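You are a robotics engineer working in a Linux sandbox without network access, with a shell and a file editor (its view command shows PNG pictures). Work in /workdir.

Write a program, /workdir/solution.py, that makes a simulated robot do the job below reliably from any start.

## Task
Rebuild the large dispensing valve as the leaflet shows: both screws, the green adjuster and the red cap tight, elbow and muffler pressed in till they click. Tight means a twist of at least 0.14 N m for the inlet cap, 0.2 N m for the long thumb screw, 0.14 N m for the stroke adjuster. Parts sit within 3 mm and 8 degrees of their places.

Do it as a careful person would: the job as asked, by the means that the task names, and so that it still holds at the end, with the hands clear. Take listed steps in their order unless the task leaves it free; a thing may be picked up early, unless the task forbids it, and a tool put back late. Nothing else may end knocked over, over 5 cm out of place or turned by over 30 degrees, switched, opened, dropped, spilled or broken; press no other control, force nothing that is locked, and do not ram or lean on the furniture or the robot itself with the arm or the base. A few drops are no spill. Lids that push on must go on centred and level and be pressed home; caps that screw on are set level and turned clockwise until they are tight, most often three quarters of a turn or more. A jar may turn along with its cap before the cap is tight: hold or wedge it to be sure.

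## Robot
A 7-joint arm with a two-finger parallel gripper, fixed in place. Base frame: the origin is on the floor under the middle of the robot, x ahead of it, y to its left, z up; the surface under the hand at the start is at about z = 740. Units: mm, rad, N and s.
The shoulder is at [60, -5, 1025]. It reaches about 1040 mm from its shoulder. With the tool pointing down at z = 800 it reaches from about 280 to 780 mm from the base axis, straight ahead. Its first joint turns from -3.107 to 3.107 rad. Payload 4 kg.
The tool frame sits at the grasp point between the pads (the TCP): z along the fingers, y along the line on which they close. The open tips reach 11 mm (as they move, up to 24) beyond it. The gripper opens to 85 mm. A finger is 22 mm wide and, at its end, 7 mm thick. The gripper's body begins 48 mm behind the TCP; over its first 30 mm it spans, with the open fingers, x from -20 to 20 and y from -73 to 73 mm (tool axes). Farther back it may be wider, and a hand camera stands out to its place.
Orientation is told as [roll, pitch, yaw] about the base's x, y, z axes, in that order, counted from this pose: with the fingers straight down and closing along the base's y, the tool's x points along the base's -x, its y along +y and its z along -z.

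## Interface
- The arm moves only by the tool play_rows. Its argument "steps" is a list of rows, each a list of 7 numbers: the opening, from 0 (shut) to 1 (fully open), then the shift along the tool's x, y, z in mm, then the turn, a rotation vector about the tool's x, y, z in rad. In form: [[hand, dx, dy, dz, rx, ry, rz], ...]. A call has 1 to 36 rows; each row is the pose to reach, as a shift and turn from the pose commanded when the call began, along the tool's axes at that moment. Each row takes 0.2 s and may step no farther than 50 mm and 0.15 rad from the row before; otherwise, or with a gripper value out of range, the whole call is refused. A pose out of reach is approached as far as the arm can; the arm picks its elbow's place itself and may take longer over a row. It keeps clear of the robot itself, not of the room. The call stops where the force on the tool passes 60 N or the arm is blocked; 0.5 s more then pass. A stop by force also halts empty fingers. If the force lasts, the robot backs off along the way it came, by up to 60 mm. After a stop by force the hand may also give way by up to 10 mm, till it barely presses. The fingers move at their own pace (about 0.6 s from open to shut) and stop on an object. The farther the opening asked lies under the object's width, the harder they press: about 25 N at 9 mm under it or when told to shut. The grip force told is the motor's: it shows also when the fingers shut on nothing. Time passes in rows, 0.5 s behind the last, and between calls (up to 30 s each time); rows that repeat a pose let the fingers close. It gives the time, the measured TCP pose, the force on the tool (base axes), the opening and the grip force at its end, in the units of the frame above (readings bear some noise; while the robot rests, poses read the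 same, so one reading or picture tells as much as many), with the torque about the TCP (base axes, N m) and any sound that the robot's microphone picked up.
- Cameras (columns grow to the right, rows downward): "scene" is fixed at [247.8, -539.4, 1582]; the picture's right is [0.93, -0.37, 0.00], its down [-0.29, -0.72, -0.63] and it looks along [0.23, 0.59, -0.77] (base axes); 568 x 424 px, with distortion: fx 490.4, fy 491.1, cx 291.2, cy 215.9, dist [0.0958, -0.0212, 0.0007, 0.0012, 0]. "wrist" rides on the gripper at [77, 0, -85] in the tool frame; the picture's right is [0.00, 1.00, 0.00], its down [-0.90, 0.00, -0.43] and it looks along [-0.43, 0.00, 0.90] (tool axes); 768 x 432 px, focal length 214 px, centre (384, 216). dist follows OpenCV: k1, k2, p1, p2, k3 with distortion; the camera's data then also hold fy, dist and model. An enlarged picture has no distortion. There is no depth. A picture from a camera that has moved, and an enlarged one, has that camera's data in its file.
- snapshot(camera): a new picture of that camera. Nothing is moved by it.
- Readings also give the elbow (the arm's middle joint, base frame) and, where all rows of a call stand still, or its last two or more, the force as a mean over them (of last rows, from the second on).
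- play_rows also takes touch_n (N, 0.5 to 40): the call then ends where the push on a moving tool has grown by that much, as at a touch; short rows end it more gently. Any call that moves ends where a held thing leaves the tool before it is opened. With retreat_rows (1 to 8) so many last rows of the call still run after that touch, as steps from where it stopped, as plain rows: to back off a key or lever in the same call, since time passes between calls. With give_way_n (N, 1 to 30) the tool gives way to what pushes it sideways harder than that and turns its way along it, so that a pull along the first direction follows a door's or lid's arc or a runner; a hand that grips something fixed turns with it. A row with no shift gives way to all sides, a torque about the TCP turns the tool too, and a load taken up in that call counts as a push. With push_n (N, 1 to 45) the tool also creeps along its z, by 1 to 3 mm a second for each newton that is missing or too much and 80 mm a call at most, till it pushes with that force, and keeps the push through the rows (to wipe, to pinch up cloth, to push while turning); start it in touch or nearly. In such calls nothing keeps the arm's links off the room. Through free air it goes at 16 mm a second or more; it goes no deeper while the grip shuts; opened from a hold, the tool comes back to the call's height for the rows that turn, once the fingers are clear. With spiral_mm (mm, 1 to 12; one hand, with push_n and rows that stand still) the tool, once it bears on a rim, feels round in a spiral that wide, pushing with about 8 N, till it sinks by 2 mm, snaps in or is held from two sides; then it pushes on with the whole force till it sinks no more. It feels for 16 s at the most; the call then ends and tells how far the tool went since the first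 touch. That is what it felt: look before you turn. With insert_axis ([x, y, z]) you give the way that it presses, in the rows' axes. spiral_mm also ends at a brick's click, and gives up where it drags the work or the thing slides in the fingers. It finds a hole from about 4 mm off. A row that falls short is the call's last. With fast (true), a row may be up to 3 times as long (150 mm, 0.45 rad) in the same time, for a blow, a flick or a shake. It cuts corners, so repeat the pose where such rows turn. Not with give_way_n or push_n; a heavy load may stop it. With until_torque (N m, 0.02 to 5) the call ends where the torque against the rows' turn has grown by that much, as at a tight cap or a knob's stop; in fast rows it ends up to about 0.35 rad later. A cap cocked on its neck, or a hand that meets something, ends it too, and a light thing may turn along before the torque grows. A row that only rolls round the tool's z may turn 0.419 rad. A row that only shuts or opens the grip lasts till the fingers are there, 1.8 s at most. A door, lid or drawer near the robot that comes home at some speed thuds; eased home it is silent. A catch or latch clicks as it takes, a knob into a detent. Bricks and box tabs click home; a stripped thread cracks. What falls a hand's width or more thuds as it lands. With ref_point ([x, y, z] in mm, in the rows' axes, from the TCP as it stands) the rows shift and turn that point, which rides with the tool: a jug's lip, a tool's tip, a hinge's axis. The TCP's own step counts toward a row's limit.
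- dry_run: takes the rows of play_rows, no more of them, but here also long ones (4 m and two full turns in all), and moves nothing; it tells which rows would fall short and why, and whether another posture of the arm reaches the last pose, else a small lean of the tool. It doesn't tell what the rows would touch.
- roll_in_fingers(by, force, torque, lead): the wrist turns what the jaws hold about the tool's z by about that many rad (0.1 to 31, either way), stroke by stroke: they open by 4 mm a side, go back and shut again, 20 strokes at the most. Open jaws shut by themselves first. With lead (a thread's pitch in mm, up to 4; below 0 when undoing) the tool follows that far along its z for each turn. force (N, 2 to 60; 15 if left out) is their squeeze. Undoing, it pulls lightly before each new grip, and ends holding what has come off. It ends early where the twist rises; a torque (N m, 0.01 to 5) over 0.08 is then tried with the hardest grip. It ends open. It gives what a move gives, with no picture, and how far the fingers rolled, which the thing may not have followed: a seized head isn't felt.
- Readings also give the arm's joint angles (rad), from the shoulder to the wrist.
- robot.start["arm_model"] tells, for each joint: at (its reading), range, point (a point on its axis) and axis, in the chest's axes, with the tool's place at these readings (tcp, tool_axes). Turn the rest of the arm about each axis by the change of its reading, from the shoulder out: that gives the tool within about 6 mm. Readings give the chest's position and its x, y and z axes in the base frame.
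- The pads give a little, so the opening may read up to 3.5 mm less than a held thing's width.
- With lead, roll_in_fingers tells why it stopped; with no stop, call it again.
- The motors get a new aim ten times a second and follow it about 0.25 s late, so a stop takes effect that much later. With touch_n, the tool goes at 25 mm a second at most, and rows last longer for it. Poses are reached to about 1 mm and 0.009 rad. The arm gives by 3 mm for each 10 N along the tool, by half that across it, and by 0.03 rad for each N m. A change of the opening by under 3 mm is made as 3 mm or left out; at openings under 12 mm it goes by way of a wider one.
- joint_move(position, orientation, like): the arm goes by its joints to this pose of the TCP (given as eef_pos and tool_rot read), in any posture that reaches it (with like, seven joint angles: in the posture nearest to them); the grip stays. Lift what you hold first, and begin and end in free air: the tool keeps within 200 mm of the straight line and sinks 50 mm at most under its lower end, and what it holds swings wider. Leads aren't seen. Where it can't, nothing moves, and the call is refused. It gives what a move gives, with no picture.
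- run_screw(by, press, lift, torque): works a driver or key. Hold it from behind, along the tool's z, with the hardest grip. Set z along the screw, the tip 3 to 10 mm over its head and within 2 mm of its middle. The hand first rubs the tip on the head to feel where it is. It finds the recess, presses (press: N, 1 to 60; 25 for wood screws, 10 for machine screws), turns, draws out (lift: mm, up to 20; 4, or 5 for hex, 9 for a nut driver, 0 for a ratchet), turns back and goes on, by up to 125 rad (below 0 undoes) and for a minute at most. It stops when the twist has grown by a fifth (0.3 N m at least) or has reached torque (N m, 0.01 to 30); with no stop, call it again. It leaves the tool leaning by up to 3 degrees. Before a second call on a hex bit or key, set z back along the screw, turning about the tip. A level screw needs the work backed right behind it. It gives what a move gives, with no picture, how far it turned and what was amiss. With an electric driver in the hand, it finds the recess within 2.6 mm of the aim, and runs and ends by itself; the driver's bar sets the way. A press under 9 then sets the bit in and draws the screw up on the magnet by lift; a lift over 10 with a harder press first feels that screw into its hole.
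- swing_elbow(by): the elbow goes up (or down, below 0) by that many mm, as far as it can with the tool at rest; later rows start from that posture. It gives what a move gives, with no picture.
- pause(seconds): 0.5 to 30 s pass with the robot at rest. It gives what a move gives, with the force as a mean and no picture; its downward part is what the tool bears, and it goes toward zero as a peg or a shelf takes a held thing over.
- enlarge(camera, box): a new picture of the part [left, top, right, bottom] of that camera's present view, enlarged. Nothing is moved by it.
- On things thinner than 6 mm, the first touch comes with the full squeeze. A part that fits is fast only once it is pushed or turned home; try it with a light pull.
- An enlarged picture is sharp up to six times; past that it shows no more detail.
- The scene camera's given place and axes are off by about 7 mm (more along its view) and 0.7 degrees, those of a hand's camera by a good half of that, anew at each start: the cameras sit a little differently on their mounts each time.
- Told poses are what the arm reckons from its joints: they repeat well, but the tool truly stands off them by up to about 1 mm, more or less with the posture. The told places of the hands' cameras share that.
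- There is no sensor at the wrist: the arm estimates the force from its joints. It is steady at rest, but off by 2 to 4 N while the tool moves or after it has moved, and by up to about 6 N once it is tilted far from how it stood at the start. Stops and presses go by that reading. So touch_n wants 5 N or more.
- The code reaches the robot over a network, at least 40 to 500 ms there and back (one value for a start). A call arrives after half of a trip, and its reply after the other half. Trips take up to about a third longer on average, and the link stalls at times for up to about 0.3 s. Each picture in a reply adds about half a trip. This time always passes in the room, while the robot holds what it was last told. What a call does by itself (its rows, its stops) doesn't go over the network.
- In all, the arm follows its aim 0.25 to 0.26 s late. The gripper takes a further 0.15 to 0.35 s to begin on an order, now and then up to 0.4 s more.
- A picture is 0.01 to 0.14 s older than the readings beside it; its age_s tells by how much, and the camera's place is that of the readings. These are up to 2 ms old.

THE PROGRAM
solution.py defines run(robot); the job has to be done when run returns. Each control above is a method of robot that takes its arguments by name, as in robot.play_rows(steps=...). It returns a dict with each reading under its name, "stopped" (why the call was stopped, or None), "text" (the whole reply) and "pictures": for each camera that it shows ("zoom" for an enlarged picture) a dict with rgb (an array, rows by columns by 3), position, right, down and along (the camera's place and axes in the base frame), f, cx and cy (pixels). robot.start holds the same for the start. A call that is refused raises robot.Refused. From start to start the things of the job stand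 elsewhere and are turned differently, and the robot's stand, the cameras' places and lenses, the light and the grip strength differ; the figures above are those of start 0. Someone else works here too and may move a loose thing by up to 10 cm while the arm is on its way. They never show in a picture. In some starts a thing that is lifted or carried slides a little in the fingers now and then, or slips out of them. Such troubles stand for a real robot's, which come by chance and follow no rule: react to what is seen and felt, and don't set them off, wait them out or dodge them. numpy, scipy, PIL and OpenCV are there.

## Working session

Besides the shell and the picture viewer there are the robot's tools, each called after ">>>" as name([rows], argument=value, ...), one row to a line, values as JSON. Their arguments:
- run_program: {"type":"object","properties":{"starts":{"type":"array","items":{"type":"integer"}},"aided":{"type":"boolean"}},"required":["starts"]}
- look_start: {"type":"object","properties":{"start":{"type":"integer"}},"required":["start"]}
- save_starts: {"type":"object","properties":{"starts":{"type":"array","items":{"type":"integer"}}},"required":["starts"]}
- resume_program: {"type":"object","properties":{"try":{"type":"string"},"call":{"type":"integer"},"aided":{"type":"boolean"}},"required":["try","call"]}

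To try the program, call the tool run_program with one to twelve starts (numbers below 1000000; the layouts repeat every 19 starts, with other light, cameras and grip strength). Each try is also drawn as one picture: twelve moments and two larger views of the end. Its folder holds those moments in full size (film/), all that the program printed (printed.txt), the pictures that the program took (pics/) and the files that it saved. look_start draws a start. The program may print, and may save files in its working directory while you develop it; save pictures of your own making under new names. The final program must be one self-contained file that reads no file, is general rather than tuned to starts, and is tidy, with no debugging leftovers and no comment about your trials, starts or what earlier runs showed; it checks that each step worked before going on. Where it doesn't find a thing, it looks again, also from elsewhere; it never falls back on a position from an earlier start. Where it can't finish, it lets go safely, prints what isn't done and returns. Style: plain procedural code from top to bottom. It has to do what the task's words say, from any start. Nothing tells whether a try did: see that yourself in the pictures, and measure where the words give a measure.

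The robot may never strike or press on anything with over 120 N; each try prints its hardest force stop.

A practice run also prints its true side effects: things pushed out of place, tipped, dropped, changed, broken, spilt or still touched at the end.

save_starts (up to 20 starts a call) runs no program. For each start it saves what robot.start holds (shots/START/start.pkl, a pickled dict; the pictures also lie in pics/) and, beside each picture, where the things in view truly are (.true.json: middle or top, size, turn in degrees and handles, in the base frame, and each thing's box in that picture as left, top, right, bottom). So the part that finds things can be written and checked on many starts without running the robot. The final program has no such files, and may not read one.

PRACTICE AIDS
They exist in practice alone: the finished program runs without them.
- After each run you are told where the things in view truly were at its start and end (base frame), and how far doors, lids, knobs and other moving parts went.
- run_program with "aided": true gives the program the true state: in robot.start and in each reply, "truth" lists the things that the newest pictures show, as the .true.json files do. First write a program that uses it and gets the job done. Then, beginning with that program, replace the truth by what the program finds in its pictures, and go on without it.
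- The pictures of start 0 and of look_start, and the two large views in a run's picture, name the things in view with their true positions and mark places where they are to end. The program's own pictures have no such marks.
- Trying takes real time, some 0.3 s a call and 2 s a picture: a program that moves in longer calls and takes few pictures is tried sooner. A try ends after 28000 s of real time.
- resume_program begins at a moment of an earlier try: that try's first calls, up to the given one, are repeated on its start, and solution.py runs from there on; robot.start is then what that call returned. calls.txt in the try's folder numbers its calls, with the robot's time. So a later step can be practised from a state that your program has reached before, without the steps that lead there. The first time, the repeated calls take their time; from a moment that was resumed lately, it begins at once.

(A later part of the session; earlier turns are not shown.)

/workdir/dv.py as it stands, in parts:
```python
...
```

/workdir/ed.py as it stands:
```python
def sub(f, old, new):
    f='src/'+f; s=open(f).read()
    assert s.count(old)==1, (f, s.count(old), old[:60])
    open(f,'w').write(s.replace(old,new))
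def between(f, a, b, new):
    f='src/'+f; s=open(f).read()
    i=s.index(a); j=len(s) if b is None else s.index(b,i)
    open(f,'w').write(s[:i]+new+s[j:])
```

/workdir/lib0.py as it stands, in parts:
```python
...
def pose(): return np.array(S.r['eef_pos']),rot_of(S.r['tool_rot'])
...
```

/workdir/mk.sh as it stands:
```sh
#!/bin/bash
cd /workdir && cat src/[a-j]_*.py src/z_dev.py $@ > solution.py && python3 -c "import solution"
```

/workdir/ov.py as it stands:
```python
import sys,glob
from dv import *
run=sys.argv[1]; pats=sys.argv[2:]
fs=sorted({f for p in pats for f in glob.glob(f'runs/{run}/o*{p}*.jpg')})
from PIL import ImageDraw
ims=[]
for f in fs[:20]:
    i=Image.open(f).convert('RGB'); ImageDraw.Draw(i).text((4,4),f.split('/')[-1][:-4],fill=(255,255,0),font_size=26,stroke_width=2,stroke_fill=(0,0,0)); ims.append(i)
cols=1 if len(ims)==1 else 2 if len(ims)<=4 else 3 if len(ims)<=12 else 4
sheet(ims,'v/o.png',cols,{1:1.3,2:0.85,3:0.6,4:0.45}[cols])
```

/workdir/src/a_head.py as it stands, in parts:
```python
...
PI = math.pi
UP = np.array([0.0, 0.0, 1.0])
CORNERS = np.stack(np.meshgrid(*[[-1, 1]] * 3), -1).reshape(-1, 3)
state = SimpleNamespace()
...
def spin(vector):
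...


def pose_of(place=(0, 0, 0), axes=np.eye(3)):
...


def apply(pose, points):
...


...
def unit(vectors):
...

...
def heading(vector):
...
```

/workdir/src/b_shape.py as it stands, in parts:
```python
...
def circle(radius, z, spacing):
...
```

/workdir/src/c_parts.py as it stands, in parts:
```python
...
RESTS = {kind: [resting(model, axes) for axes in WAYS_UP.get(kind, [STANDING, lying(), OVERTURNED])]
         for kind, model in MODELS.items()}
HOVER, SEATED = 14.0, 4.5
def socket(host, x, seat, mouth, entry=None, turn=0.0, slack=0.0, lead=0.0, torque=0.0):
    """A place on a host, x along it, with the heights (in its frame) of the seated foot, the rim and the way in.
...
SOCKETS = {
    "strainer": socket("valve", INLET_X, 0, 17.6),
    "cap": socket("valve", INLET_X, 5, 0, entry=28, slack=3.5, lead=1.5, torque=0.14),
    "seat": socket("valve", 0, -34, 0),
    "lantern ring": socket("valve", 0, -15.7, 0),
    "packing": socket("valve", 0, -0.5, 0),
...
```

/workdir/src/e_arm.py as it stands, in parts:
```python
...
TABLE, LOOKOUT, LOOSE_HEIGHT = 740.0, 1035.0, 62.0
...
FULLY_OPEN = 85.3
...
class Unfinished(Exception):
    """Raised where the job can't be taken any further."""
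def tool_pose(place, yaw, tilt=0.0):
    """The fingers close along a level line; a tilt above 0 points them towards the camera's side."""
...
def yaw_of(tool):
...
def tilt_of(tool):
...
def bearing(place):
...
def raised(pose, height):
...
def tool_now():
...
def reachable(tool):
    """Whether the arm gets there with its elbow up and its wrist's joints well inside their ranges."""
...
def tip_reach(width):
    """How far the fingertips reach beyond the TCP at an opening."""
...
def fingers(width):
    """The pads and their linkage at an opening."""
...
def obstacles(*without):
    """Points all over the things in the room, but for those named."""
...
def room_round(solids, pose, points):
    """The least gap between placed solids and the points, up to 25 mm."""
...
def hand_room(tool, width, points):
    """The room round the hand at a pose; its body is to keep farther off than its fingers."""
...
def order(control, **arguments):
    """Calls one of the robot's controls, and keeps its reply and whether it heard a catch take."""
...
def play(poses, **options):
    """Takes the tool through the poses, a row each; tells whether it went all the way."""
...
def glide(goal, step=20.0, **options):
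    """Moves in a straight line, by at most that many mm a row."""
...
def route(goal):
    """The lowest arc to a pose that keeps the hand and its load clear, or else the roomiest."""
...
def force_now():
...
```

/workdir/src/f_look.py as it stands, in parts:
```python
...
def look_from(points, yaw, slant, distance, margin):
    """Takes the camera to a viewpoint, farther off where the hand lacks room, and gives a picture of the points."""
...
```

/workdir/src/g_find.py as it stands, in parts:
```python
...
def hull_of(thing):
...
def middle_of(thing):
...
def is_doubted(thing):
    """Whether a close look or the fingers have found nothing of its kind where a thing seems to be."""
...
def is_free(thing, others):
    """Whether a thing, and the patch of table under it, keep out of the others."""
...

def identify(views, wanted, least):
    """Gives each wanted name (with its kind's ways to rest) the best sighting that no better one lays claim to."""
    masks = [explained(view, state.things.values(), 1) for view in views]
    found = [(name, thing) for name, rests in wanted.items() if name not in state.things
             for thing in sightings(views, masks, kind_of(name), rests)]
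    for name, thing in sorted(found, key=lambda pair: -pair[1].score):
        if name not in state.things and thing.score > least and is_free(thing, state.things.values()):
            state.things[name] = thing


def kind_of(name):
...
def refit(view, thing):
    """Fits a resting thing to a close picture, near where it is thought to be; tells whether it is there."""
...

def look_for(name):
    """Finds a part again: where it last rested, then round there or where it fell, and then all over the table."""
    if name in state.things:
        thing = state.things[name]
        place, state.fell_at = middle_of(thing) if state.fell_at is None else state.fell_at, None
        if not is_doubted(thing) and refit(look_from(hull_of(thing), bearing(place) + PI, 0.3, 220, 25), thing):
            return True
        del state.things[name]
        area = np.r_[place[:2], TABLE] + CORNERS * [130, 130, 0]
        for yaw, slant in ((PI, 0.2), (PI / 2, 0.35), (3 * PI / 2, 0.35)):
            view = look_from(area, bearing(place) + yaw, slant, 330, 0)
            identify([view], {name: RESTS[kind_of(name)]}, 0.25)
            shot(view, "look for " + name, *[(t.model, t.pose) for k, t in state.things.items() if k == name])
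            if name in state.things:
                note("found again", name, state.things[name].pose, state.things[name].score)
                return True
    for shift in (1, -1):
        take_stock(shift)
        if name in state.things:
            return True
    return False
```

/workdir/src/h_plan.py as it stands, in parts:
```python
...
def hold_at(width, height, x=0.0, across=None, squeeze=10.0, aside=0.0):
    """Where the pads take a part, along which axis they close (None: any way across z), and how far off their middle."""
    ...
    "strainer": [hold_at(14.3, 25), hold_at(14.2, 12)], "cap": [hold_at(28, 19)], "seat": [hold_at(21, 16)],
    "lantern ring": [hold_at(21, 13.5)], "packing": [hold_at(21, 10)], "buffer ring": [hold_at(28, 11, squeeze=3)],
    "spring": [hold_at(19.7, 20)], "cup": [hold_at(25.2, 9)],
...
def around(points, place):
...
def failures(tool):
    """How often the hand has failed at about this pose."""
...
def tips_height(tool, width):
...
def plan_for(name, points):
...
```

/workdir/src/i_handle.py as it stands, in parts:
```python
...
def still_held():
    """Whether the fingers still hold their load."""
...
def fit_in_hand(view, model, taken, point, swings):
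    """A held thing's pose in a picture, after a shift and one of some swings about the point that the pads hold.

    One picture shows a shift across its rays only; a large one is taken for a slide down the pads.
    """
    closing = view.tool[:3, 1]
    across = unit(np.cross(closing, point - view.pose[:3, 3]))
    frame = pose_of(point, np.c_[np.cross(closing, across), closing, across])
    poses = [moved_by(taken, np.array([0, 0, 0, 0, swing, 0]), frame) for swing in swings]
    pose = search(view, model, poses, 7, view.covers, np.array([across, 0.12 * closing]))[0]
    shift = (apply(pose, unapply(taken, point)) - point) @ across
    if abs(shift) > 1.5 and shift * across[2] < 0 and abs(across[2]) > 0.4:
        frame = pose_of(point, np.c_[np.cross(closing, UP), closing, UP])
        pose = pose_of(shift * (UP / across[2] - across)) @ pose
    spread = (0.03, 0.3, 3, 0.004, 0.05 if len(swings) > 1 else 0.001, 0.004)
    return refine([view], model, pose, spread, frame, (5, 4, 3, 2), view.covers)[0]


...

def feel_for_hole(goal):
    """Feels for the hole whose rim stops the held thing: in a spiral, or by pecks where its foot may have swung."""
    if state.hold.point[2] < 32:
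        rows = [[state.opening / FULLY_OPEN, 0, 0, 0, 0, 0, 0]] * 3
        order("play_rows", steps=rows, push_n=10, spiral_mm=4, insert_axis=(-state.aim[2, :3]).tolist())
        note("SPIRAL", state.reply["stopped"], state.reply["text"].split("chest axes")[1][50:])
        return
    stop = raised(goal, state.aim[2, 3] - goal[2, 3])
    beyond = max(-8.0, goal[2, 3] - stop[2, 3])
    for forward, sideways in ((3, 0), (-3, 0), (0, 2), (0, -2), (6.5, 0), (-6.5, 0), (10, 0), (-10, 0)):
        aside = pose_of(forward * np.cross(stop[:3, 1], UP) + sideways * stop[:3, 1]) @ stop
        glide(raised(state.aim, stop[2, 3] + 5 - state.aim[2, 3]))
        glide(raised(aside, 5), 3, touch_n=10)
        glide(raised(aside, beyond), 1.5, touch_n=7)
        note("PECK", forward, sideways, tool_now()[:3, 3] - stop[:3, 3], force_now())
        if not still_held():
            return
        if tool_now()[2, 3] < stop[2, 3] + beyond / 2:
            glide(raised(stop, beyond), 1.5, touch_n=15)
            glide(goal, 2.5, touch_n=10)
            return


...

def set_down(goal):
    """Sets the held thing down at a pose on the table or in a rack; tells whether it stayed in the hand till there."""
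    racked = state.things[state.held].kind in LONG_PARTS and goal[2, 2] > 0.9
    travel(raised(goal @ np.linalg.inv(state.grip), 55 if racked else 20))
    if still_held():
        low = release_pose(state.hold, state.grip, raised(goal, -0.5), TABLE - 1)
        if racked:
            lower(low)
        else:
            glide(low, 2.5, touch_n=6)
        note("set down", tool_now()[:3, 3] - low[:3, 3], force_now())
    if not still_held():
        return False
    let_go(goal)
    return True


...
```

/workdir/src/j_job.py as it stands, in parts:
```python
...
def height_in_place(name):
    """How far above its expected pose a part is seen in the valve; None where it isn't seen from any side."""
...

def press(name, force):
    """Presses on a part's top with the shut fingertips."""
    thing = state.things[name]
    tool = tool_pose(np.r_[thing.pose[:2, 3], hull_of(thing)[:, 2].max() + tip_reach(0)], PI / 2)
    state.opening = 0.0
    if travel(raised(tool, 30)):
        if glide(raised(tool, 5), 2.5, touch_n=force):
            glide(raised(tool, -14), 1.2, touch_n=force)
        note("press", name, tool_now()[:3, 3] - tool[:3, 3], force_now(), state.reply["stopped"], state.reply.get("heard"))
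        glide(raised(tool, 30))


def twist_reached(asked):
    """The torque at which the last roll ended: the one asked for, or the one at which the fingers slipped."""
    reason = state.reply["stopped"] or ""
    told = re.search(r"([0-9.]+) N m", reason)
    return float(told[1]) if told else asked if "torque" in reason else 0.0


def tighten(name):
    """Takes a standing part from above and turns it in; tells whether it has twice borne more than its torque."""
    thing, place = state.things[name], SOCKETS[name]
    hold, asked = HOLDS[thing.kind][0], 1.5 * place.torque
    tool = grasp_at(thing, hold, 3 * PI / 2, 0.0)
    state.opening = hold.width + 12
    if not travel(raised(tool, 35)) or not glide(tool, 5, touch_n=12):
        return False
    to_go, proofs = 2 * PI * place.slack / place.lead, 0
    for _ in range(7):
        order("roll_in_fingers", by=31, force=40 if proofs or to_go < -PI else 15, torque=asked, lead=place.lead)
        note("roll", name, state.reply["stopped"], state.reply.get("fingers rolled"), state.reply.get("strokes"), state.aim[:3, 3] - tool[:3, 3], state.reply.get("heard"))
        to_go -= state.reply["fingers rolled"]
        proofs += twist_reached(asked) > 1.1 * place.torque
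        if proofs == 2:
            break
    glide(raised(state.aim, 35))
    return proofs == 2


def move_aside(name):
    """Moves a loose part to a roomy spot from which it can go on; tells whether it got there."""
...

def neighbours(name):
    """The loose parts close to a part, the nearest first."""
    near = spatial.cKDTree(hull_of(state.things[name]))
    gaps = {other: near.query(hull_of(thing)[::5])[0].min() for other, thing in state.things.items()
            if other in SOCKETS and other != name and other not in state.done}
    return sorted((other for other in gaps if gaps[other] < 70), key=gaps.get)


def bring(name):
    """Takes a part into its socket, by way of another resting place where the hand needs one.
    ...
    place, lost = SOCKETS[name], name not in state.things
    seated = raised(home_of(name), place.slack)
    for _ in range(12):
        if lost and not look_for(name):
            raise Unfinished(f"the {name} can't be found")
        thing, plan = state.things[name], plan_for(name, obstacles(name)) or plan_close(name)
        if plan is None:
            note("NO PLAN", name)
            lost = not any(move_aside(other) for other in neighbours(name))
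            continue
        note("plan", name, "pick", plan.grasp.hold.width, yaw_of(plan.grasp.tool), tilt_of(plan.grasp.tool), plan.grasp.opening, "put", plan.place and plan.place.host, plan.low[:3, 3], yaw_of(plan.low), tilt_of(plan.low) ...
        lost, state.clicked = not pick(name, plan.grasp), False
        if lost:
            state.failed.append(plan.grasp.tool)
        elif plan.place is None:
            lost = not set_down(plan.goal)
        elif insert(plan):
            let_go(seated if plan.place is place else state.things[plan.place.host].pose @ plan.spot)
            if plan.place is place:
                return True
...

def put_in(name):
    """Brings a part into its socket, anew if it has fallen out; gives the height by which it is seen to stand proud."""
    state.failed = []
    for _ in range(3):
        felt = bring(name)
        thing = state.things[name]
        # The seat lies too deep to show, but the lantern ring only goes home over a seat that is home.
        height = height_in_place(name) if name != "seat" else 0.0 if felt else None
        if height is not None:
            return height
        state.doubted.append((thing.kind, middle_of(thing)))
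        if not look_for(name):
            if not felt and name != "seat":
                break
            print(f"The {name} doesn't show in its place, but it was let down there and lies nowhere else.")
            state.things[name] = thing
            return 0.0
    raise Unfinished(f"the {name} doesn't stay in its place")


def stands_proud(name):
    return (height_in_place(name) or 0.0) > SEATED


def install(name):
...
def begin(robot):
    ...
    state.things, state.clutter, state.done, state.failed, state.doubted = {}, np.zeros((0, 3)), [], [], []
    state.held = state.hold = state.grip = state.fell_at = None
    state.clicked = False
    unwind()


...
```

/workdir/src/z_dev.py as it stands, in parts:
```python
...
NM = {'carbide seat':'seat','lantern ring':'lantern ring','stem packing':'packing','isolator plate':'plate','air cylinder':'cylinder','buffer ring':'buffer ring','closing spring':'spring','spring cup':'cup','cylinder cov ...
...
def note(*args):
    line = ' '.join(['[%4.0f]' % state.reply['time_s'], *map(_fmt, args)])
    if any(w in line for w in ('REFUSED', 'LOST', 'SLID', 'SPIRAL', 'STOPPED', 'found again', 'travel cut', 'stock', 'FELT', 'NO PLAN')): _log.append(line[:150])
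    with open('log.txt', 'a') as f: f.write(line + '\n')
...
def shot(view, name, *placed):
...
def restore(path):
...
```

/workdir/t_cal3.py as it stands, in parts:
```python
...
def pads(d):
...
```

```bash
cd /workdir; python3 ov.py 028_start91 buffer; grep -h -A1 "grip buffer" runs/02[5678]_start*/log.txt | grep -v "^--" | cut -c8-130 | paste - - | cut -c1-190
```

```text
grip buffer ring [0.68, 0.59] [1.25, -0.07, -1.21, -0.01] [0.39, -0.07, -0.07, -0.03] 	   truth buffer ring [0.43, -0.92, 0.28] tilt 0 yaw -48.00
grip buffer ring [0.63, 0.59] [0.68, -0.01, -1.26, -0.01] [0.32, 0.02, -0.81, -0.03] 	   truth buffer ring [-0.24, -0.12, 0.3] tilt 0 yaw -40.00
grip buffer ring [0.54, 0.69] [-0.69, 0.02, -0.37, 0.0] [0.02, 0.01, -1.66, -0.01] 	   truth buffer ring [-0.85, 0.87, 0.41] tilt 0 yaw -1.00
grip buffer ring [0.66, 0.65] [0.63, 0.08, -1.38, -0.01] [0.5, 0.08, -1.21, -0.01] 	   truth buffer ring [-1.25, -0.78, -0.02] tilt 0 yaw 86.00
grip buffer ring [0.68, 0.67] [0.42, 0.04, -0.71, -0.01] [0.21, 0.03, -0.46, -0.02] 	   truth buffer ring [0.1, 1.13, 0.08] tilt 1 yaw 171.00
grip buffer ring [0.46, 0.66] [-0.58, -0.01, -0.34, 0.01] [0.19, 0.01, -1.88, -0.01] 	   truth buffer ring [0.45, 0.3, 1.03] tilt 1 yaw 115.00
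grip buffer ring [0.65, 0.61] [0.78, 0.02, -1.23, -0.01] [0.34, 0.03, -0.67, -0.02] 	   truth buffer ring [0.32, -0.4, -0.04] tilt 1 yaw -178.00
grip buffer ring [0.54, 0.6] [0.13, 0.5, 0.37, -0.0] [0.09, 0.59, 0.42, -0.03] 	   truth buffer ring [-0.61, 1.04, -0.1] tilt 0 yaw 24.00
grip buffer ring [0.36, 0.49] [0.54, 1.16, 0.91, -0.0] [-0.43, 1.17, 0.92, -0.05] 	   truth buffer ring [-1.47, -1.81, 1.91] tilt 0 yaw 146.00
grip buffer ring [0.52, 0.62] [-0.074, -0.063, -0.044, -0.0] [-0.045, 0.059, 0.049, -0.029] 	   truth buffer ring [0.51, 1.38, 0.46] tilt 0 yaw 104.00
grip buffer ring [0.5, 0.58] [-0.181, 0.186, 0.141, -0.0] [-0.12, 0.28, 0.2, -0.03] 	   truth buffer ring [0.05, -0.53, -0.4] tilt 1 yaw 127.00
grip buffer ring [0.5, 0.59] [-0.08, 0.29, 0.22, 0.0] [-0.06, 0.44, 0.33, -0.03] 	   truth buffer ring [-0.56, 0.46, 0.36] tilt 0 yaw -73.00
grip buffer ring [0.5, 0.57] [-0.18, -0.36, -0.26, -0.0] [0.03, -0.25, -0.17, -0.04] 	   truth buffer ring [0.05, 0.29, 0.28] tilt 0 yaw 107.00
grip buffer ring [0.51, 0.58] [-0.01, -0.37, -0.28, 0.0] [-0.01, -0.22, -0.15, -0.03] 	   truth buffer ring [0.47, 0.26, -0.12] tilt 0 yaw 74.00
grip buffer ring [0.57, 0.64] [0.09, -0.52, 0.39, -0.0] [0.08, -0.6, 0.47, -0.03] 	   truth buffer ring [-0.67, -0.38, -0.02] tilt 0 yaw 132.00
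grip buffer ring [0.65, 0.68] [-0.01, -0.45, 0.35, -0.0] [-0.01, -0.45, 0.33, -0.02] 	   truth buffer ring [0.18, -1.31, -0.46] tilt 0 yaw 179.00
grip buffer ring [0.54, 0.62] [0.035, -0.089, -0.061, -0.0] [0.037, 0.038, 0.031, -0.031] 	   truth buffer ring [0.06, 0.49, 0.03] tilt 0 yaw -147.00
grip buffer ring [0.51, 0.6] [-0.01, -0.3, 0.22, 0.0] [0.03, -0.46, 0.33, -0.03] 	   truth buffer ring [0.86, 0.05, 0.38] tilt 0 yaw -135.00
grip buffer ring [0.53, 0.6] [-0.15, 0.63, -0.46, 0.0] [-0.14, 0.48, -0.33, -0.03] 	   truth buffer ring [-0.15, 1.08, -0.14] tilt 0 yaw -120.00
grip buffer ring [0.42, 0.51] [-0.3, -1.48, 1.1, -0.0] [-0.29, -1.7, 1.26, -0.05] 	   truth buffer ring [1.23, 0.9, 2.06] tilt 0 yaw -10.00
grip buffer ring [0.54, 0.61] [0.07, -0.27, 0.21, -0.0] [0.14, -0.22, 0.16, -0.03] 	   truth buffer ring [-0.31, 0.39, -0.48] tilt 0 yaw 81.00
```

View /workdir/v/o.png

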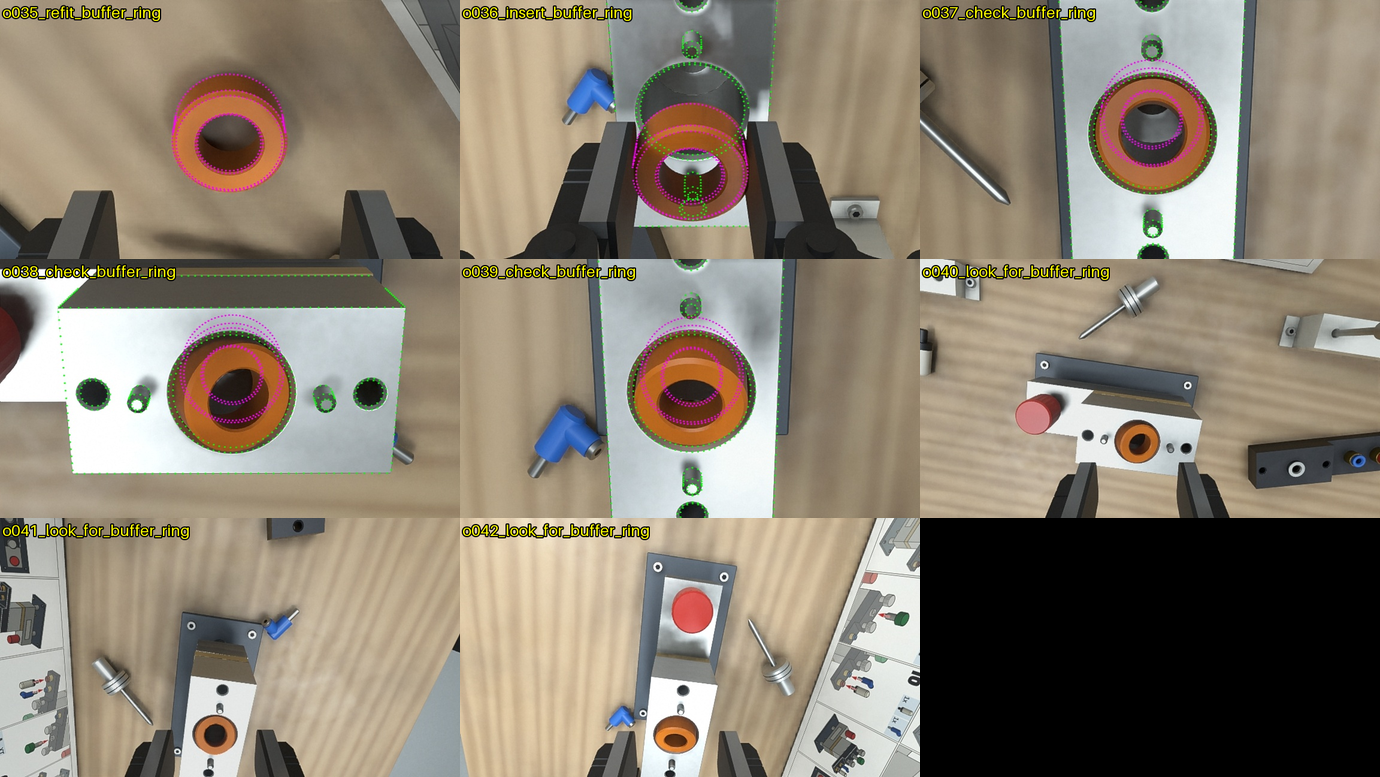

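```bash
cd /workdir; cat > t_net.py <<'E'
import glob,re,sys,numpy as np
for f in sorted(glob.glob(sys.argv[1]+'/log.txt')):
    L=open(f).read().split('\n')
    for i,l in enumerate(L):
        m=re.match(r'\[ *\d+\] grip (.*?) (\[.*?\]) (\[.*?\]) (\[.*?\]) ?(SLID)?',l)
        t=re.match(r'.*truth .*? (\[.*?\]) tilt (\S+)',L[i+1]) if m else None
        if m and t:
            ch=np.array(eval(m[4] if m[5] else m[3])); r=np.array(eval(t[1]))
            if np.linalg.norm(ch[:3]+r)>2.3 or np.linalg.norm(r)>2.2 or m[5] or 3<int(t[2])<177:
                plan=[x for x in L[:i] if '] plan ' in x][-1].split()
                print(f[5:17],m[1],m[2],'net',(ch[:3]+r).round(1),'resid',r.round(1),'swing',ch[3],'tilt',t[2],m[5] or '','put yaw/tilt',plan[-2:])
E
python3 t_net.py 'runs/02[5678]_start*'
cat > t_ref.py <<'E'
import glob,re,sys,numpy as np,collections
D=collections.defaultdict(list)
for f in sorted(glob.glob(sys.argv[1]+'/log.txt')):
    L=open(f).read().split('\n')
    for i,l in enumerate(L[:-2]):
        m=re.match(r'\[ *\d+\] plan (.*?) pick (\S+) (\S+) (\S+)',l)
        t=re.match(r'.*truth .*? (\[.*?\]) tilt (\S+)',L[i+2]) if m else None
        if m and t and 'refit' in L[i+1]:
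            mv=np.array(eval(L[i+1].split('moved')[1])); r=np.array(eval(t[1]))
            D[(m[1] if m[1] in('piston','adjuster','muffler','elbow') else 'other',np.sign(round(float(m[4]))) if abs(float(m[4]))>.4 else 0)].append((np.linalg.norm(r[:2]),np.linalg.norm((r+mv)[:2])))
for k in sorted(D): a=np.array(D[k]); print(k,len(a),'after',a[:,0].mean().round(2),a[:,0].max().round(2),'before',a[:,1].mean().round(2),a[:,1].max().round(2))
E
python3 t_ref.py 'runs/02[5678]_start*'
```

```text
026_start60/ cover [0.35, 0.7] net [-0.1 -0.5 -0.4] resid [-0.1 -0.5 -4.1] swing -0.02 tilt 1 SLID put yaw/tilt ['1.57', '0.00']
026_start66/ packing [0.06, 0.59] net [-0.4  0.9 -1.4] resid [-0.2  0.8  0.3] swing 0.0 tilt 0 SLID put yaw/tilt ['1.57', '0.00']
026_start66/ cup [0.16, 0.52] net [-0.9  1.  -1.9] resid [-0.8  1.   0. ] swing -0.0 tilt 0 SLID put yaw/tilt ['1.57', '0.00']
026_start66/ elbow [0.25, 0.41] net [-2.2 -0.6 -0.2] resid [ 0.3 -0.4 -2. ] swing -0.01 tilt 1 SLID put yaw/tilt ['1.57', '0.92']
026_start71/ adjuster [0.41, 0.5] net [-1.6 -1.4 -1. ] resid [-1.  -1.4 -1.6] swing 0.0 tilt 0  put yaw/tilt ['1.57', '0.83']
026_start72/ strainer [0.16, 0.57] net [-0.1  0.6 -0.4] resid [0.  0.5 1.7] swing 0.02 tilt 0 SLID put yaw/tilt ['1.57', '-0.00']
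026_start72/ spring [0.31, 0.49] net [0.5 0.4 3.2] resid [0.5 0.2 3.1] swing -0.145 tilt 1 SLID put yaw/tilt ['1.57', '0.00']
026_start73/ spring [0.44, 0.53] net [ 0.2 -1.7  1.8] resid [ 0.3 -1.7  1.7] swing 0.012 tilt 0  put yaw/tilt ['1.57', '0.00']
026_start75/ piston [0.5, 0.48] net [-0.8  0.5 -2.1] resid [-1.1  0.2 -2.2] swing 0.01 tilt 1  put yaw/tilt ['1.57', '-0.92']
026_start75/ spring [0.5, 0.55] net [-0.8 -1.1  2.4] resid [-0.4 -1.1  2.1] swing -0.02 tilt 0  put yaw/tilt ['1.57', '0.00']
026_start75/ elbow [0.21, 0.45] net [-2.1  0.1  1.2] resid [ 0.6  0.3 -0.8] swing 0.06 tilt 0 SLID put yaw/tilt ['-4.71', '0.92']
027_start76/ elbow [0.42, 0.42] net [-0.6  0.2 -2.5] resid [-0.4 -0.4 -2.2] swing -0.0 tilt 1  put yaw/tilt ['1.57', '0.92']
027_start78/ buffer ring [0.36, 0.49] net [-0.9 -0.7  2.8] resid [-1.5 -1.8  1.9] swing -0.0 tilt 0  put yaw/tilt ['1.57', '0.00']
027_start78/ screw [0.29, 0.31] net [-0.5 -2.2 -3.5] resid [-0.4 -2.2  1.8] swing 0.0 tilt 1  put yaw/tilt ['1.57', '-0.00']
027_start78/ adjuster [0.41, 0.45] net [-0.2 -1.5 -1. ] resid [-0.3 -2.  -0.8] swing -0.0 tilt 4  put yaw/tilt ['1.57', '0.98']
027_start84/ plate [0.71, 0.71] net [ 0.3 -0.5 -3.6] resid [ 0.3 -0.5 -0.4] swing -0.0 tilt 0  put yaw/tilt ['-4.71', '0.00']
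027_start84/ spring [0.48, 0.39] net [ 0.  -1.3  1.9] resid [ 0.1 -1.   2.1] swing -0.0 tilt 0  put yaw/tilt ['1.57', '-0.00']
028_start86/ piston [0.39, 0.39] net [-1.  -0.7 -2.2] resid [-1.3 -0.6 -2.3] swing -0.0 tilt 1  put yaw/tilt ['1.57', '0.92']
028_start86/ adjuster [0.45, 0.44] net [ 0.3 -0.6 -2.5] resid [ 0.3  0.2 -2.6] swing 0.0 tilt 0  put yaw/tilt ['1.57', '0.68']
028_start87/ packing [0.41, 0.51] net [ 0.2 -0.1  3.8] resid [ 0.3 -2.1  2.3] swing -0.0 tilt 0  put yaw/tilt ['1.57', '0.00']
028_start87/ plate [0.62, 0.68] net [ 0.6  0.1 -5.4] resid [ 0.6  0.1 -0.7] swing -0.0 tilt 1  put yaw/tilt ['-4.71', '-0.00']
028_start91/ buffer ring [0.42, 0.51] net [ 0.9 -0.6  3.2] resid [1.2 0.9 2.1] swing -0.0 tilt 0  put yaw/tilt ['1.57', '-0.00']
028_start93/ screw [0.43, 0.44] net [-1.3 -2.1 -0.4] resid [-0.8 -1.8 -0.2] swing 0.0 tilt 1  put yaw/tilt ['1.57', '0.00']
('adjuster', np.int64(-1)) 6 after 1.19 2.72 before 1.05 1.73
('adjuster', 0) 19 after 0.88 1.72 before 0.73 1.58
('adjuster', np.int64(1)) 1 after 0.85 0.85 before 1.04 1.04
('elbow', np.int64(-1)) 15 after 0.66 1.37 before 1.04 2.85
('elbow', 0) 22 after 0.68 1.64 before 0.93 4.47
('elbow', np.int64(1)) 6 after 0.57 0.96 before 0.91 3.21
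('other', 0) 314 after 0.82 31.1 before 0.8 33.39
('other', np.int64(1)) 2 after 0.81 0.85 before 0.47 0.56
('piston', np.int64(-1)) 15 after 0.9 2.32 before 3.33 6.58
('piston', 0) 17 after 1.09 4.44 before 1.95 10.21
('piston', np.int64(1)) 9 after 1.56 3.82 before 4.9 13.07
```

```bash
cd /workdir; cat > /tmp/e1.py <<'E'
from ed import *
sub('i_handle.py','a large one is taken for a slide down the pads.','a large one is taken for a slide up or down the pads.')
sub('i_handle.py','if abs(shift) > 1.5 and shift * across[2] < 0 and abs(across[2]) > 0.4:','if abs(shift) > 1.2 and abs(across[2]) > 0.4:')
sub('h_plan.py','hold_at(28, 11, squeeze=3)','hold_at(28, 12, squeeze=3)')
between('i_handle.py','def feel_for_hole(goal):','def set_down(goal):','''def peck_for_hole(goal):
    """Feels for the hole under a long thing, whose foot may have swung; tells whether it sank or was held in."""
    stop, held_in = raised(goal, state.aim[2, 3] - goal[2, 3]), 0
    beyond = max(-8.0, goal[2, 3] - stop[2, 3])
    for forward, sideways in ((3, 0), (-3, 0), (0, 2), (0, -2), (6.5, 0), (-6.5, 0), (10, 0), (-10, 0)):
        aside = pose_of(forward * np.cross(stop[:3, 1], UP) + sideways * stop[:3, 1]) @ stop
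        glide(raised(state.aim, stop[2, 3] + 4 - state.aim[2, 3]))
        glide(raised(aside, 4), 3, touch_n=10)
        glide(raised(aside, beyond), 1.5, touch_n=7)
        note("PECK", forward, sideways, tool_now()[:3, 3] - stop[:3, 3], force_now())
        if not still_held():
            return False
        held_in += np.linalg.norm((tool_now() - aside)[:2, 3]) > 1.8
        if held_in == 2 or tool_now()[2, 3] < stop[2, 3] + 0.6 * beyond:
            glide(raised(stop, beyond), 1.5, touch_n=15)
            glide(goal, 2.5, touch_n=10)
            return still_held()
    return False


def lower(goal, slack=0.0):
    """Lowers the held thing into a hole till the hand is at a pose, or within the slack; tells whether it went in."""

    def short():
        return tool_now()[2, 3] - goal[2, 3] - slack

    glide(goal, 2.5, touch_n=10)
    note("lowered", state.held, "short", short(), "off", tool_now()[:2, 3] - goal[:2, 3], force_now(), state.reply.get("heard"))
    if not still_held():
        return False
    if state.hold.point[2] > 32:
        return short() < 4 or peck_for_hole(goal)
    if short() > 2:
        rows = [[state.opening / FULLY_OPEN, 0, 0, 0, 0, 0, 0]] * 3
        order("play_rows", steps=rows, push_n=10, spiral_mm=4, insert_axis=(-state.aim[2, :3]).tolist())
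        note("SPIRAL", state.reply["stopped"], "short", short(), "off", tool_now()[:2, 3] - goal[:2, 3], force_now())
    return still_held() and short() < 3.5


''')
sub('g_find.py','''def identify(views, wanted, least):
    """Gives each wanted name (with its kind's ways to rest) the best sighting that no better one lays claim to."""''','''def is_on_table(place, border):
    """Whether a place lies on the table's top, at least about a border's width (up to 50 mm) from its edge."""
    return np.linalg.norm(state.table_top - place[:2], axis=1).min(initial=np.inf) < 60 - border


def is_in_open(thing):
    """Whether a thing lies where the table was bare."""
    return is_on_table(middle_of(thing), 0) and room_round(thing.model.solids, thing.pose, state.clutter) > 1


def identify(views, wanted, least):
    """Gives each wanted name (with its kind's ways to rest) the best sighting that no better one lays claim to.

    A sighting has to score at least that much or, where the table was bare, a little.
    """''')
sub('g_find.py','''        if name not in state.things and thing.score > least and is_free(thing, state.things.values()):''','''        if (name not in state.things and thing.score > (0.12 if is_in_open(thing) else least)
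                and is_free(thing, state.things.values())):''')
sub('j_job.py','''    state.held = state.hold =''','''    state.table_top = np.zeros((0, 2))
    state.held = state.hold =''')
between('g_find.py','def look_for(name):',None,'''def look_round(name, place):
    """Looks for a part round a place, from three sides; tells whether it was found."""
    del state.things[name]
    area = np.r_[place[:2], TABLE] + CORNERS * [130, 130, 0]
    for yaw, slant in ((PI, 0.2), (PI / 2, 0.35), (3 * PI / 2, 0.35)):
        view = look_from(area, bearing(place) + yaw, slant, 330, 0)
        identify([view], {name: RESTS[kind_of(name)]}, 0.25)
        shot(view, "look for " + name, *[(t.model, t.pose) for k, t in state.things.items() if k == name])
        if name in state.things:
            note("found again", name, state.things[name].pose, state.things[name].score)
            return True
    return False


def look_for(name):
    """Finds a part again: where it last rested, then round there or where it strayed to, then all over the table."""
    if name in state.things:
        thing = state.things[name]
        place, state.strayed_to = middle_of(thing) if state.strayed_to is None else state.strayed_to, None
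        if (np.linalg.norm((place - middle_of(thing))[:2]) < 25 and not is_doubted(thing)
                and refit(look_from(hull_of(thing), bearing(place) + PI, 0.3, 220, 25), thing)) or look_round(name, place):
            return True
    for shift in (1, -1):
        take_stock(shift)
        if name in state.things:
            return True
    return False
''')
import re
for f in ('i_handle.py','j_job.py'):
    s=open('src/'+f).read(); open('src/'+f,'w').write(s.replace('fell_at','strayed_to'))
s=open('src/h_plan.py').read()
s+='''

def pushing_poses(thing, shift):
    """Poses of the shut hand, just behind a thing, from which it can push the thing along a level shift."""
    own = hull_of(thing)
    for tilt in (0, 0.35, -0.35, 0.65, -0.65):
        for yaw in heading(shift) + np.arange(4) * PI / 2:
            for height in (TABLE + 3, TABLE + 9, own[:, 2].max() - 5):
                tool = tool_pose(middle_of(thing), yaw, tilt) @ pose_of(-tip_reach(0) * UP)
                tool = raised(tool, height - tips_height(tool, 0))
                while room_round(fingers(0).solids, tool, own) < 4:
                    tool = pose_of(-3 * unit(shift)) @ tool
                if height < own[:, 2].max() - 3:
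                    yield tool


def plan_push(name):
    """The hand's first pose, and its shift, for a push that gets a hemmed-in part into the open; or None."""
    thing = state.things[name]
    points, shares = around(obstacles(name), thing.pose[:3, 3]), np.linspace(0, 1, 7)
    nearest = spatial.cKDTree(points[:, :2])

    def room(shift):
        return room_round(thing.model.solids, pose_of(shift) @ thing.pose, points)

    def worth(shift):
        return nearest.query((hull_of(thing)[::10] + shift)[:, :2])[0].mean() - 0.2 * np.linalg.norm(shift)

    shifts = np.vstack([circle(length, 0, length / 4)[0] for length in (40, 75, 120)])
    for shift in sorted(shifts, key=worth, reverse=True):
        if (is_on_table(middle_of(thing) + shift, 45)
                and min(room(share * shift) for share in shares) > min(room(0 * shift), 3) - 1):
            for tool in pushing_poses(thing, shift):
                path = [raised(tool, 50), raised(tool, 20)] + [pose_of(share * shift) @ tool for share in shares]
                if not failures(tool) and all(reachable(step) and hand_room(step, 0, points) > 1.5 for step in path):
                    return tool, shift
    return None
'''
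open('src/h_plan.py','w').write(s)
sub('j_job.py','''def neighbours(name):''','''def push_clear(name):
    """Pushes a hemmed-in part into the open with the shut fingertips."""
    plan = plan_push(name)
    if plan:
        tool, shift = plan
        state.opening = 0.0
        state.failed.append(tool)
        if travel(raised(tool, 50)) and glide(tool, 5, touch_n=10):
            glide(pose_of(shift) @ tool, 5, touch_n=12)
        note("PUSH", name, shift, tool, tool_now()[:3, 3] - tool[:3, 3], state.reply["stopped"])
        state.strayed_to = middle_of(state.things[name]) + tool_now()[:3, 3] - tool[:3, 3]
        glide(raised(state.aim, 50), 10)


def neighbours(name):''')
sub('j_job.py','''            lost = not any(move_aside(other) for other in neighbours(name))
''','''            lost = not any(move_aside(other) for other in neighbours(name))
            if lost:
                push_clear(name)
''')
between('j_job.py','def press(name, force):','def twist_reached','''def press(name, force):
    """Presses on a part's top with the shut fingertips, which go at most 14 mm into its socket."""
    thing, place = state.things[name], SOCKETS[name]
    top = max(hull_of(thing)[:, 2].max(), state.things[place.host].pose[2, 3] + place.mouth)
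    tool = tool_pose(np.r_[thing.pose[:2, 3], top + tip_reach(0)], PI / 2)
    state.opening = 0.0
    if travel(raised(tool, 30)):
        if glide(raised(tool, 5), 2.5, touch_n=force):
            glide(raised(tool, -14), 1.2, touch_n=force)
        note("press", name, tool_now()[:3, 3] - tool[:3, 3], force_now(), state.reply["stopped"], state.reply.get("heard"))
        glide(raised(tool, 30))


''')
sub('j_job.py','''        if proofs == 2:
            break''','''        if proofs == 2 or "nothing" in (state.reply["stopped"] or ""):
            break''')
between('j_job.py','def put_in(name):','def stands_proud','''def put_in(name):
    """Brings a part into its socket, anew if it has fallen out; gives the height by which it is seen to stand proud."""
    state.failed = []
    for _ in range(3):
        felt = bring(name)
        thing = state.things[name]
        # The seat lies too deep to show, but the lantern ring only goes home over a seat that is home.
        height = height_in_place(name) if name != "seat" else 0.0 if felt else None
        if name in SUNK and (height is None or height > SEATED):
            press(name, 12)
            height = height_in_place(name)
        if height is not None:
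            return height
        state.doubted.append((thing.kind, middle_of(thing)))
        if not look_for(name):
            if felt != (name != "seat"):
                break
            print(f"The {name} doesn't show in its place, but it was let down there and lies nowhere else.")
            state.things[name] = thing
            return 0.0
    raise Unfinished(f"the {name} doesn't stay in its place")


'''.replace("if name in SUNK and (height is None or height > SEATED):","if name == \"buffer ring\" and height is None:").replace('if felt != (name != "seat"):','if not felt and name != "seat":'))
s=open('src/z_dev.py').read()
s=s.replace("'FELT', 'NO PLAN'","'PUSH', 'NO PLAN', 'SKIP'")
s+='''
# ---- drop harness (practice only): lets each part go once, somewhere on its way, to exercise the recovery
STRESS = False
_dropped, _travel, _take_stock, _install = [], travel, take_stock, install
def _truth_of(name):
    r = state.robot.snapshot(camera='scene')
    return [t for t in r.get('truth') or [] if NM.get(t['name']) == kind_of(name)]
def travel(goal):
    import sys
    if not (STRESS and state.held and state.held not in _dropped and sys._getframe(1).f_code.co_name == 'insert'): return _travel(goal)
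    name = state.held; _dropped.append(name)
    rng = np.random.default_rng(int(abs(state.aim[0, 3]) * 1000))
    if name in ('plate', 'cylinder', 'cover') and rng.random() < 0.5: return _travel(goal)
    poses = route(goal)
    k = int(rng.uniform(0.35, 1.0) * (len(poses) - 2))
    if k > 16 and not play(poses[:k - 16]): return False
    part = (poses + [goal] * 4)[max(0, k - 16):k + 4]
    steps = np.linalg.inv(state.aim) @ np.array(part)
    hand = np.full(len(steps), state.opening); hand[-4:] = min(state.hold.width + 14, FULLY_OPEN)
    order('play_rows', steps=np.c_[hand / FULLY_OPEN, steps[:, :3, 3], Rotation.from_matrix(steps[:, :3, :3]).as_rotvec()].tolist())
    state.opening = hand[-1]; reply = state.reply; order('pause', seconds=2)
    note('DROP', name, 'at', tool_now()[:3, 3] - state.things['valve'].pose[:3, 3] * [1, 1, 0], [(np.round(np.array(t['centre']) - state.things['valve'].pose[:3, 3] * [1, 1, 0]).tolist(), t['tilt']) for t in _truth_of(name)])
    return False
def take_stock(shift):
    if STRESS and 'valve' in state.things and shift == -1: raise Unfinished('one survey is enough')
    _take_stock(shift)
def install(name):
    if not STRESS: return _install(name)
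    try: _install(name)
    except Unfinished as why:
        if state.held: set_down(state.things[state.held].pose)
        ts = [t for t in _truth_of(name) if not (kind_of(name) == 'screw' and t['tilt'] < 8)]
        note('SKIP', name, why, [(t['centre'], t['tilt'], t['yaw']) for t in ts])
        for t in ts[:1]:
            for yaw in (PI / 2, PI, 3 * PI / 2):
                shot(look_from(np.array(t['centre']) + CORNERS * [40, 40, 20], yaw, 0.45, 250, 20), 'skip ' + name)
        if name in ('plate', 'cylinder', 'cover'): raise
        state.things.pop(name, None); state.done.append(name)
'''
open('src/z_dev.py','w').write(s)
E
python3 /tmp/e1.py 2>&1 || PYTHONPATH=. python3 /tmp/e1.py; sed -i 's/fell_at/strayed_to/' dl.py t_*.py; ./mk.sh; python3 -c "import solution"; cat t_chain.py; cat t_rooms.py
```

```text
from t_plan import *
load_room(int(sys.argv[1]))
names=list(SOCKETS)
for name in (sys.argv[2].split(',') if len(sys.argv)>2 else names):
    kind=kind_of(name)
    load_room(int(sys.argv[1])); state.done=names[:names.index(name)]
    for n in state.done: state.things[n].pose=home_of(n)
    spot=free_spots(obstacles(name),np.array([450,150,0]))[0]
    for k,rest in enumerate(RESTS[kind]):
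        if k==0 and kind not in('screw',): continue
        for yaw in (0.4,2.0):
            th=state.things[name]; th.pose=pose_of(np.r_[spot,TABLE],spin(yaw*UP))@rest
            txt='';t0=time.time()
            for i in range(5):
                plan=plan_for(name,obstacles(name))
                if plan is None: txt+=' NONE'; break
                d=desc(plan,kind)
                if plan.place is None: th.pose=plan.goal; txt+=' rest(%s,%.2f -> up %.1f)'%(d,tilt_of(plan.low),plan.goal[2,2])
                elif plan.place is not SOCKETS[name]: th.pose=state.things[plan.place.host].pose@plan.spot; txt+=' rack(%s)'%d
                else: txt+=' in(%s,%.2f)'%(d,tilt_of(plan.low)); break
            print(name,'up %.1f'%rest[2,2],yaw,txt,'%.0fs'%(time.time()-t0),flush=True)
from dl import *
RUNS={}
for r in sorted(glob.glob('runs/02[345]_start*')): RUNS[int(r.split('start')[1])%19]=r
def load_room(L):
    restore(sorted(glob.glob(RUNS[L]+'/ck_*.pkl'))[0]); state.failed=[]; state.held=None
    if os.path.exists('v/map_%d.pkl'%L): state.clutter,state.table_top=pickle.load(open('v/map_%d.pkl'%L,'rb'))
def draw(L,k=0.62):
    im=np.full((int(800*k),int(1100*k),3),235,np.uint8)
    P=lambda p:np.c_[(550-p[:,1])*k,(1000-p[:,0])*k].astype(int)
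    for u,v in P(state.table_top): cv2.circle(im,(u,v),1,(215,215,190),-1)
    c=state.clutter[np.argsort(state.clutter[:,2])]
    for (u,v),z in zip(P(c),c[:,2]): cv2.circle(im,(u,v),1,(int(min(255,(z-740)*4)),120,int(max(0,255-(z-740)*4))),-1)
    for n,t in state.things.items():
        for u,v in P(hull_of(t)[::3]): cv2.circle(im,(u,v),0,(40,40,40),-1)
        u,v=P(middle_of(t)[None])[0]; cv2.putText(im,n[:4],(u+5,v-8),0,.35,(200,0,0),1,cv2.LINE_AA)
    cv2.putText(im,'L%d'%L,(5,20),0,.7,(0,0,0),2); return im
if __name__=='__main__':
    ims={}
    for L in range(19):
        load_room(L); T=true_things(L); bad=[]
        for n,t in state.things.items():
            if t.kind in T:
                h=hull_of(t); mid=apply(t.pose,(t.model.hull.min(0)+t.model.hull.max(0))/2)
                d=min(np.linalg.norm(mid-x['centre']) for x in T[t.kind])
                if d>4: bad.append((n,round(d,1)))
        print(L,RUNS[L][5:],state.things['valve'].pose[:2,3].round(),'muffler',middle_of(state.things['muffler']).round(),bad,len(state.clutter))
        ims[L]=draw(L)
    sheet([ims[L] for L in range(19)],'v/a.png',4,.55)
```

```bash
cd /workdir; cat > t_push.py <<'E'
from dl import *
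for run,name,p,rv in (('028_start89','second screw',[695.05,-70.15,742.85],[1.2015,1.1053,-1.3135]),('028_start85','elbow',[605.34,-131.26,746.5],[1.4262,0.7804,0.7804]),('028_start87','elbow',[517.31,-37.65,746.5],[1.4292,0.7723,0.7723])):
    restore(sorted(glob.glob(f'runs/{run}/ck_*.pkl'))[-1]); state.failed=[]; state.held=None
    th=state.things[name]; th.pose=pose_of(p,spin(rv))
    print(run,'valve',state.things['valve'].pose[:3,3].round(),'rel',(middle_of(th)-state.things['valve'].pose[:3,3]).round(),'axis',th.pose[:3,2].round(2))
    for k in range(3):
        t0=time.time(); plan=plan_for(name,obstacles(name)); t1=time.time()
        if plan: print('  plan',plan.grasp.hold.width,round(tilt_of(plan.grasp.tool),2),'%.0fs'%(t1-t0)); break
        r=plan_push(name); print('  push',r and (r[1].round(),r[0][:3,3].round(),round(yaw_of(r[0]),2),round(tilt_of(r[0]),2)),'%.0fs %.0fs'%(t1-t0,time.time()-t1))
        if r is None: break
        th.pose=pose_of(r[1])@th.pose
E
python3 t_push.py
```

```text
028_start89 valve [618.  80. 812.] rel [  70. -234.  -62.] axis [-0.08 -0.99  0.09]
  push (array([-119.,  -15.,    0.]), array([ 680., -155.,  787.]), -3.02, 0.35) 4s 0s
  plan 24.8 0.65 1s
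028_start85 valve [618. -69. 812.] rel [ 11. -72. -65.] axis [ 0.84 -0.54 -0.  ]
  push None 7s 43s
028_start87 valve [518.  30. 812.] rel [ 23. -78. -65.] axis [ 0.84 -0.55  0.  ]
  push None 5s 45s
```

```bash
cd /workdir; cat > /tmp/e2.py <<'E'
from ed import *
between('h_plan.py','def pushing_poses(thing, shift):','def plan_push(name):','''def pushing_poses(thing, shift):
    """Poses of the shut hand, just behind a thing's stoutest piece, from which to push it along a level shift."""
    own, piece = hull_of(thing), max(thing.model.solids, key=lambda solid: solid.half.prod())
    for tilt in (0, 0.35, -0.35, 0.65, -0.65, 0.92, -0.92):
        for yaw in heading(shift) + np.arange(4) * PI / 2:
            for height in (TABLE + 3, TABLE + 8.5, own[:, 2].max() - 6):
                tool = tool_pose(apply(thing.pose @ piece.pose, piece.middle), yaw, tilt)
                tool = tool @ pose_of([np.clip(-30 * tilt, -8, 8), 0, 2 - tip_reach(0)])
                tool = raised(tool, height - tips_height(tool, 0))
                if reachable(tool) and room_round(fingers(0).solids, tool, own) < -1:
                    while room_round(fingers(0).solids, tool, own) < 3:
                        tool = pose_of(-4 * unit(shift)) @ tool
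                    yield tool


''')
E
PYTHONPATH=. python3 /tmp/e2.py; ./mk.sh; python3 t_push.py
```

```text
028_start89 valve [618.  80. 812.] rel [  70. -234.  -62.] axis [-0.08 -0.99  0.09]
  push (array([-32.,  68.,   0.]), array([ 682., -209.,  775.]), -2.7, 0.35) 2s 12s
  plan 24.8 -0.5 1s
028_start85 valve [618. -69. 812.] rel [ 11. -72. -65.] axis [ 0.84 -0.54 -0.  ]
  push None 5s 32s
028_start87 valve [518.  30. 812.] rel [ 23. -78. -65.] axis [ 0.84 -0.55  0.  ]
  push None 5s 36s
```

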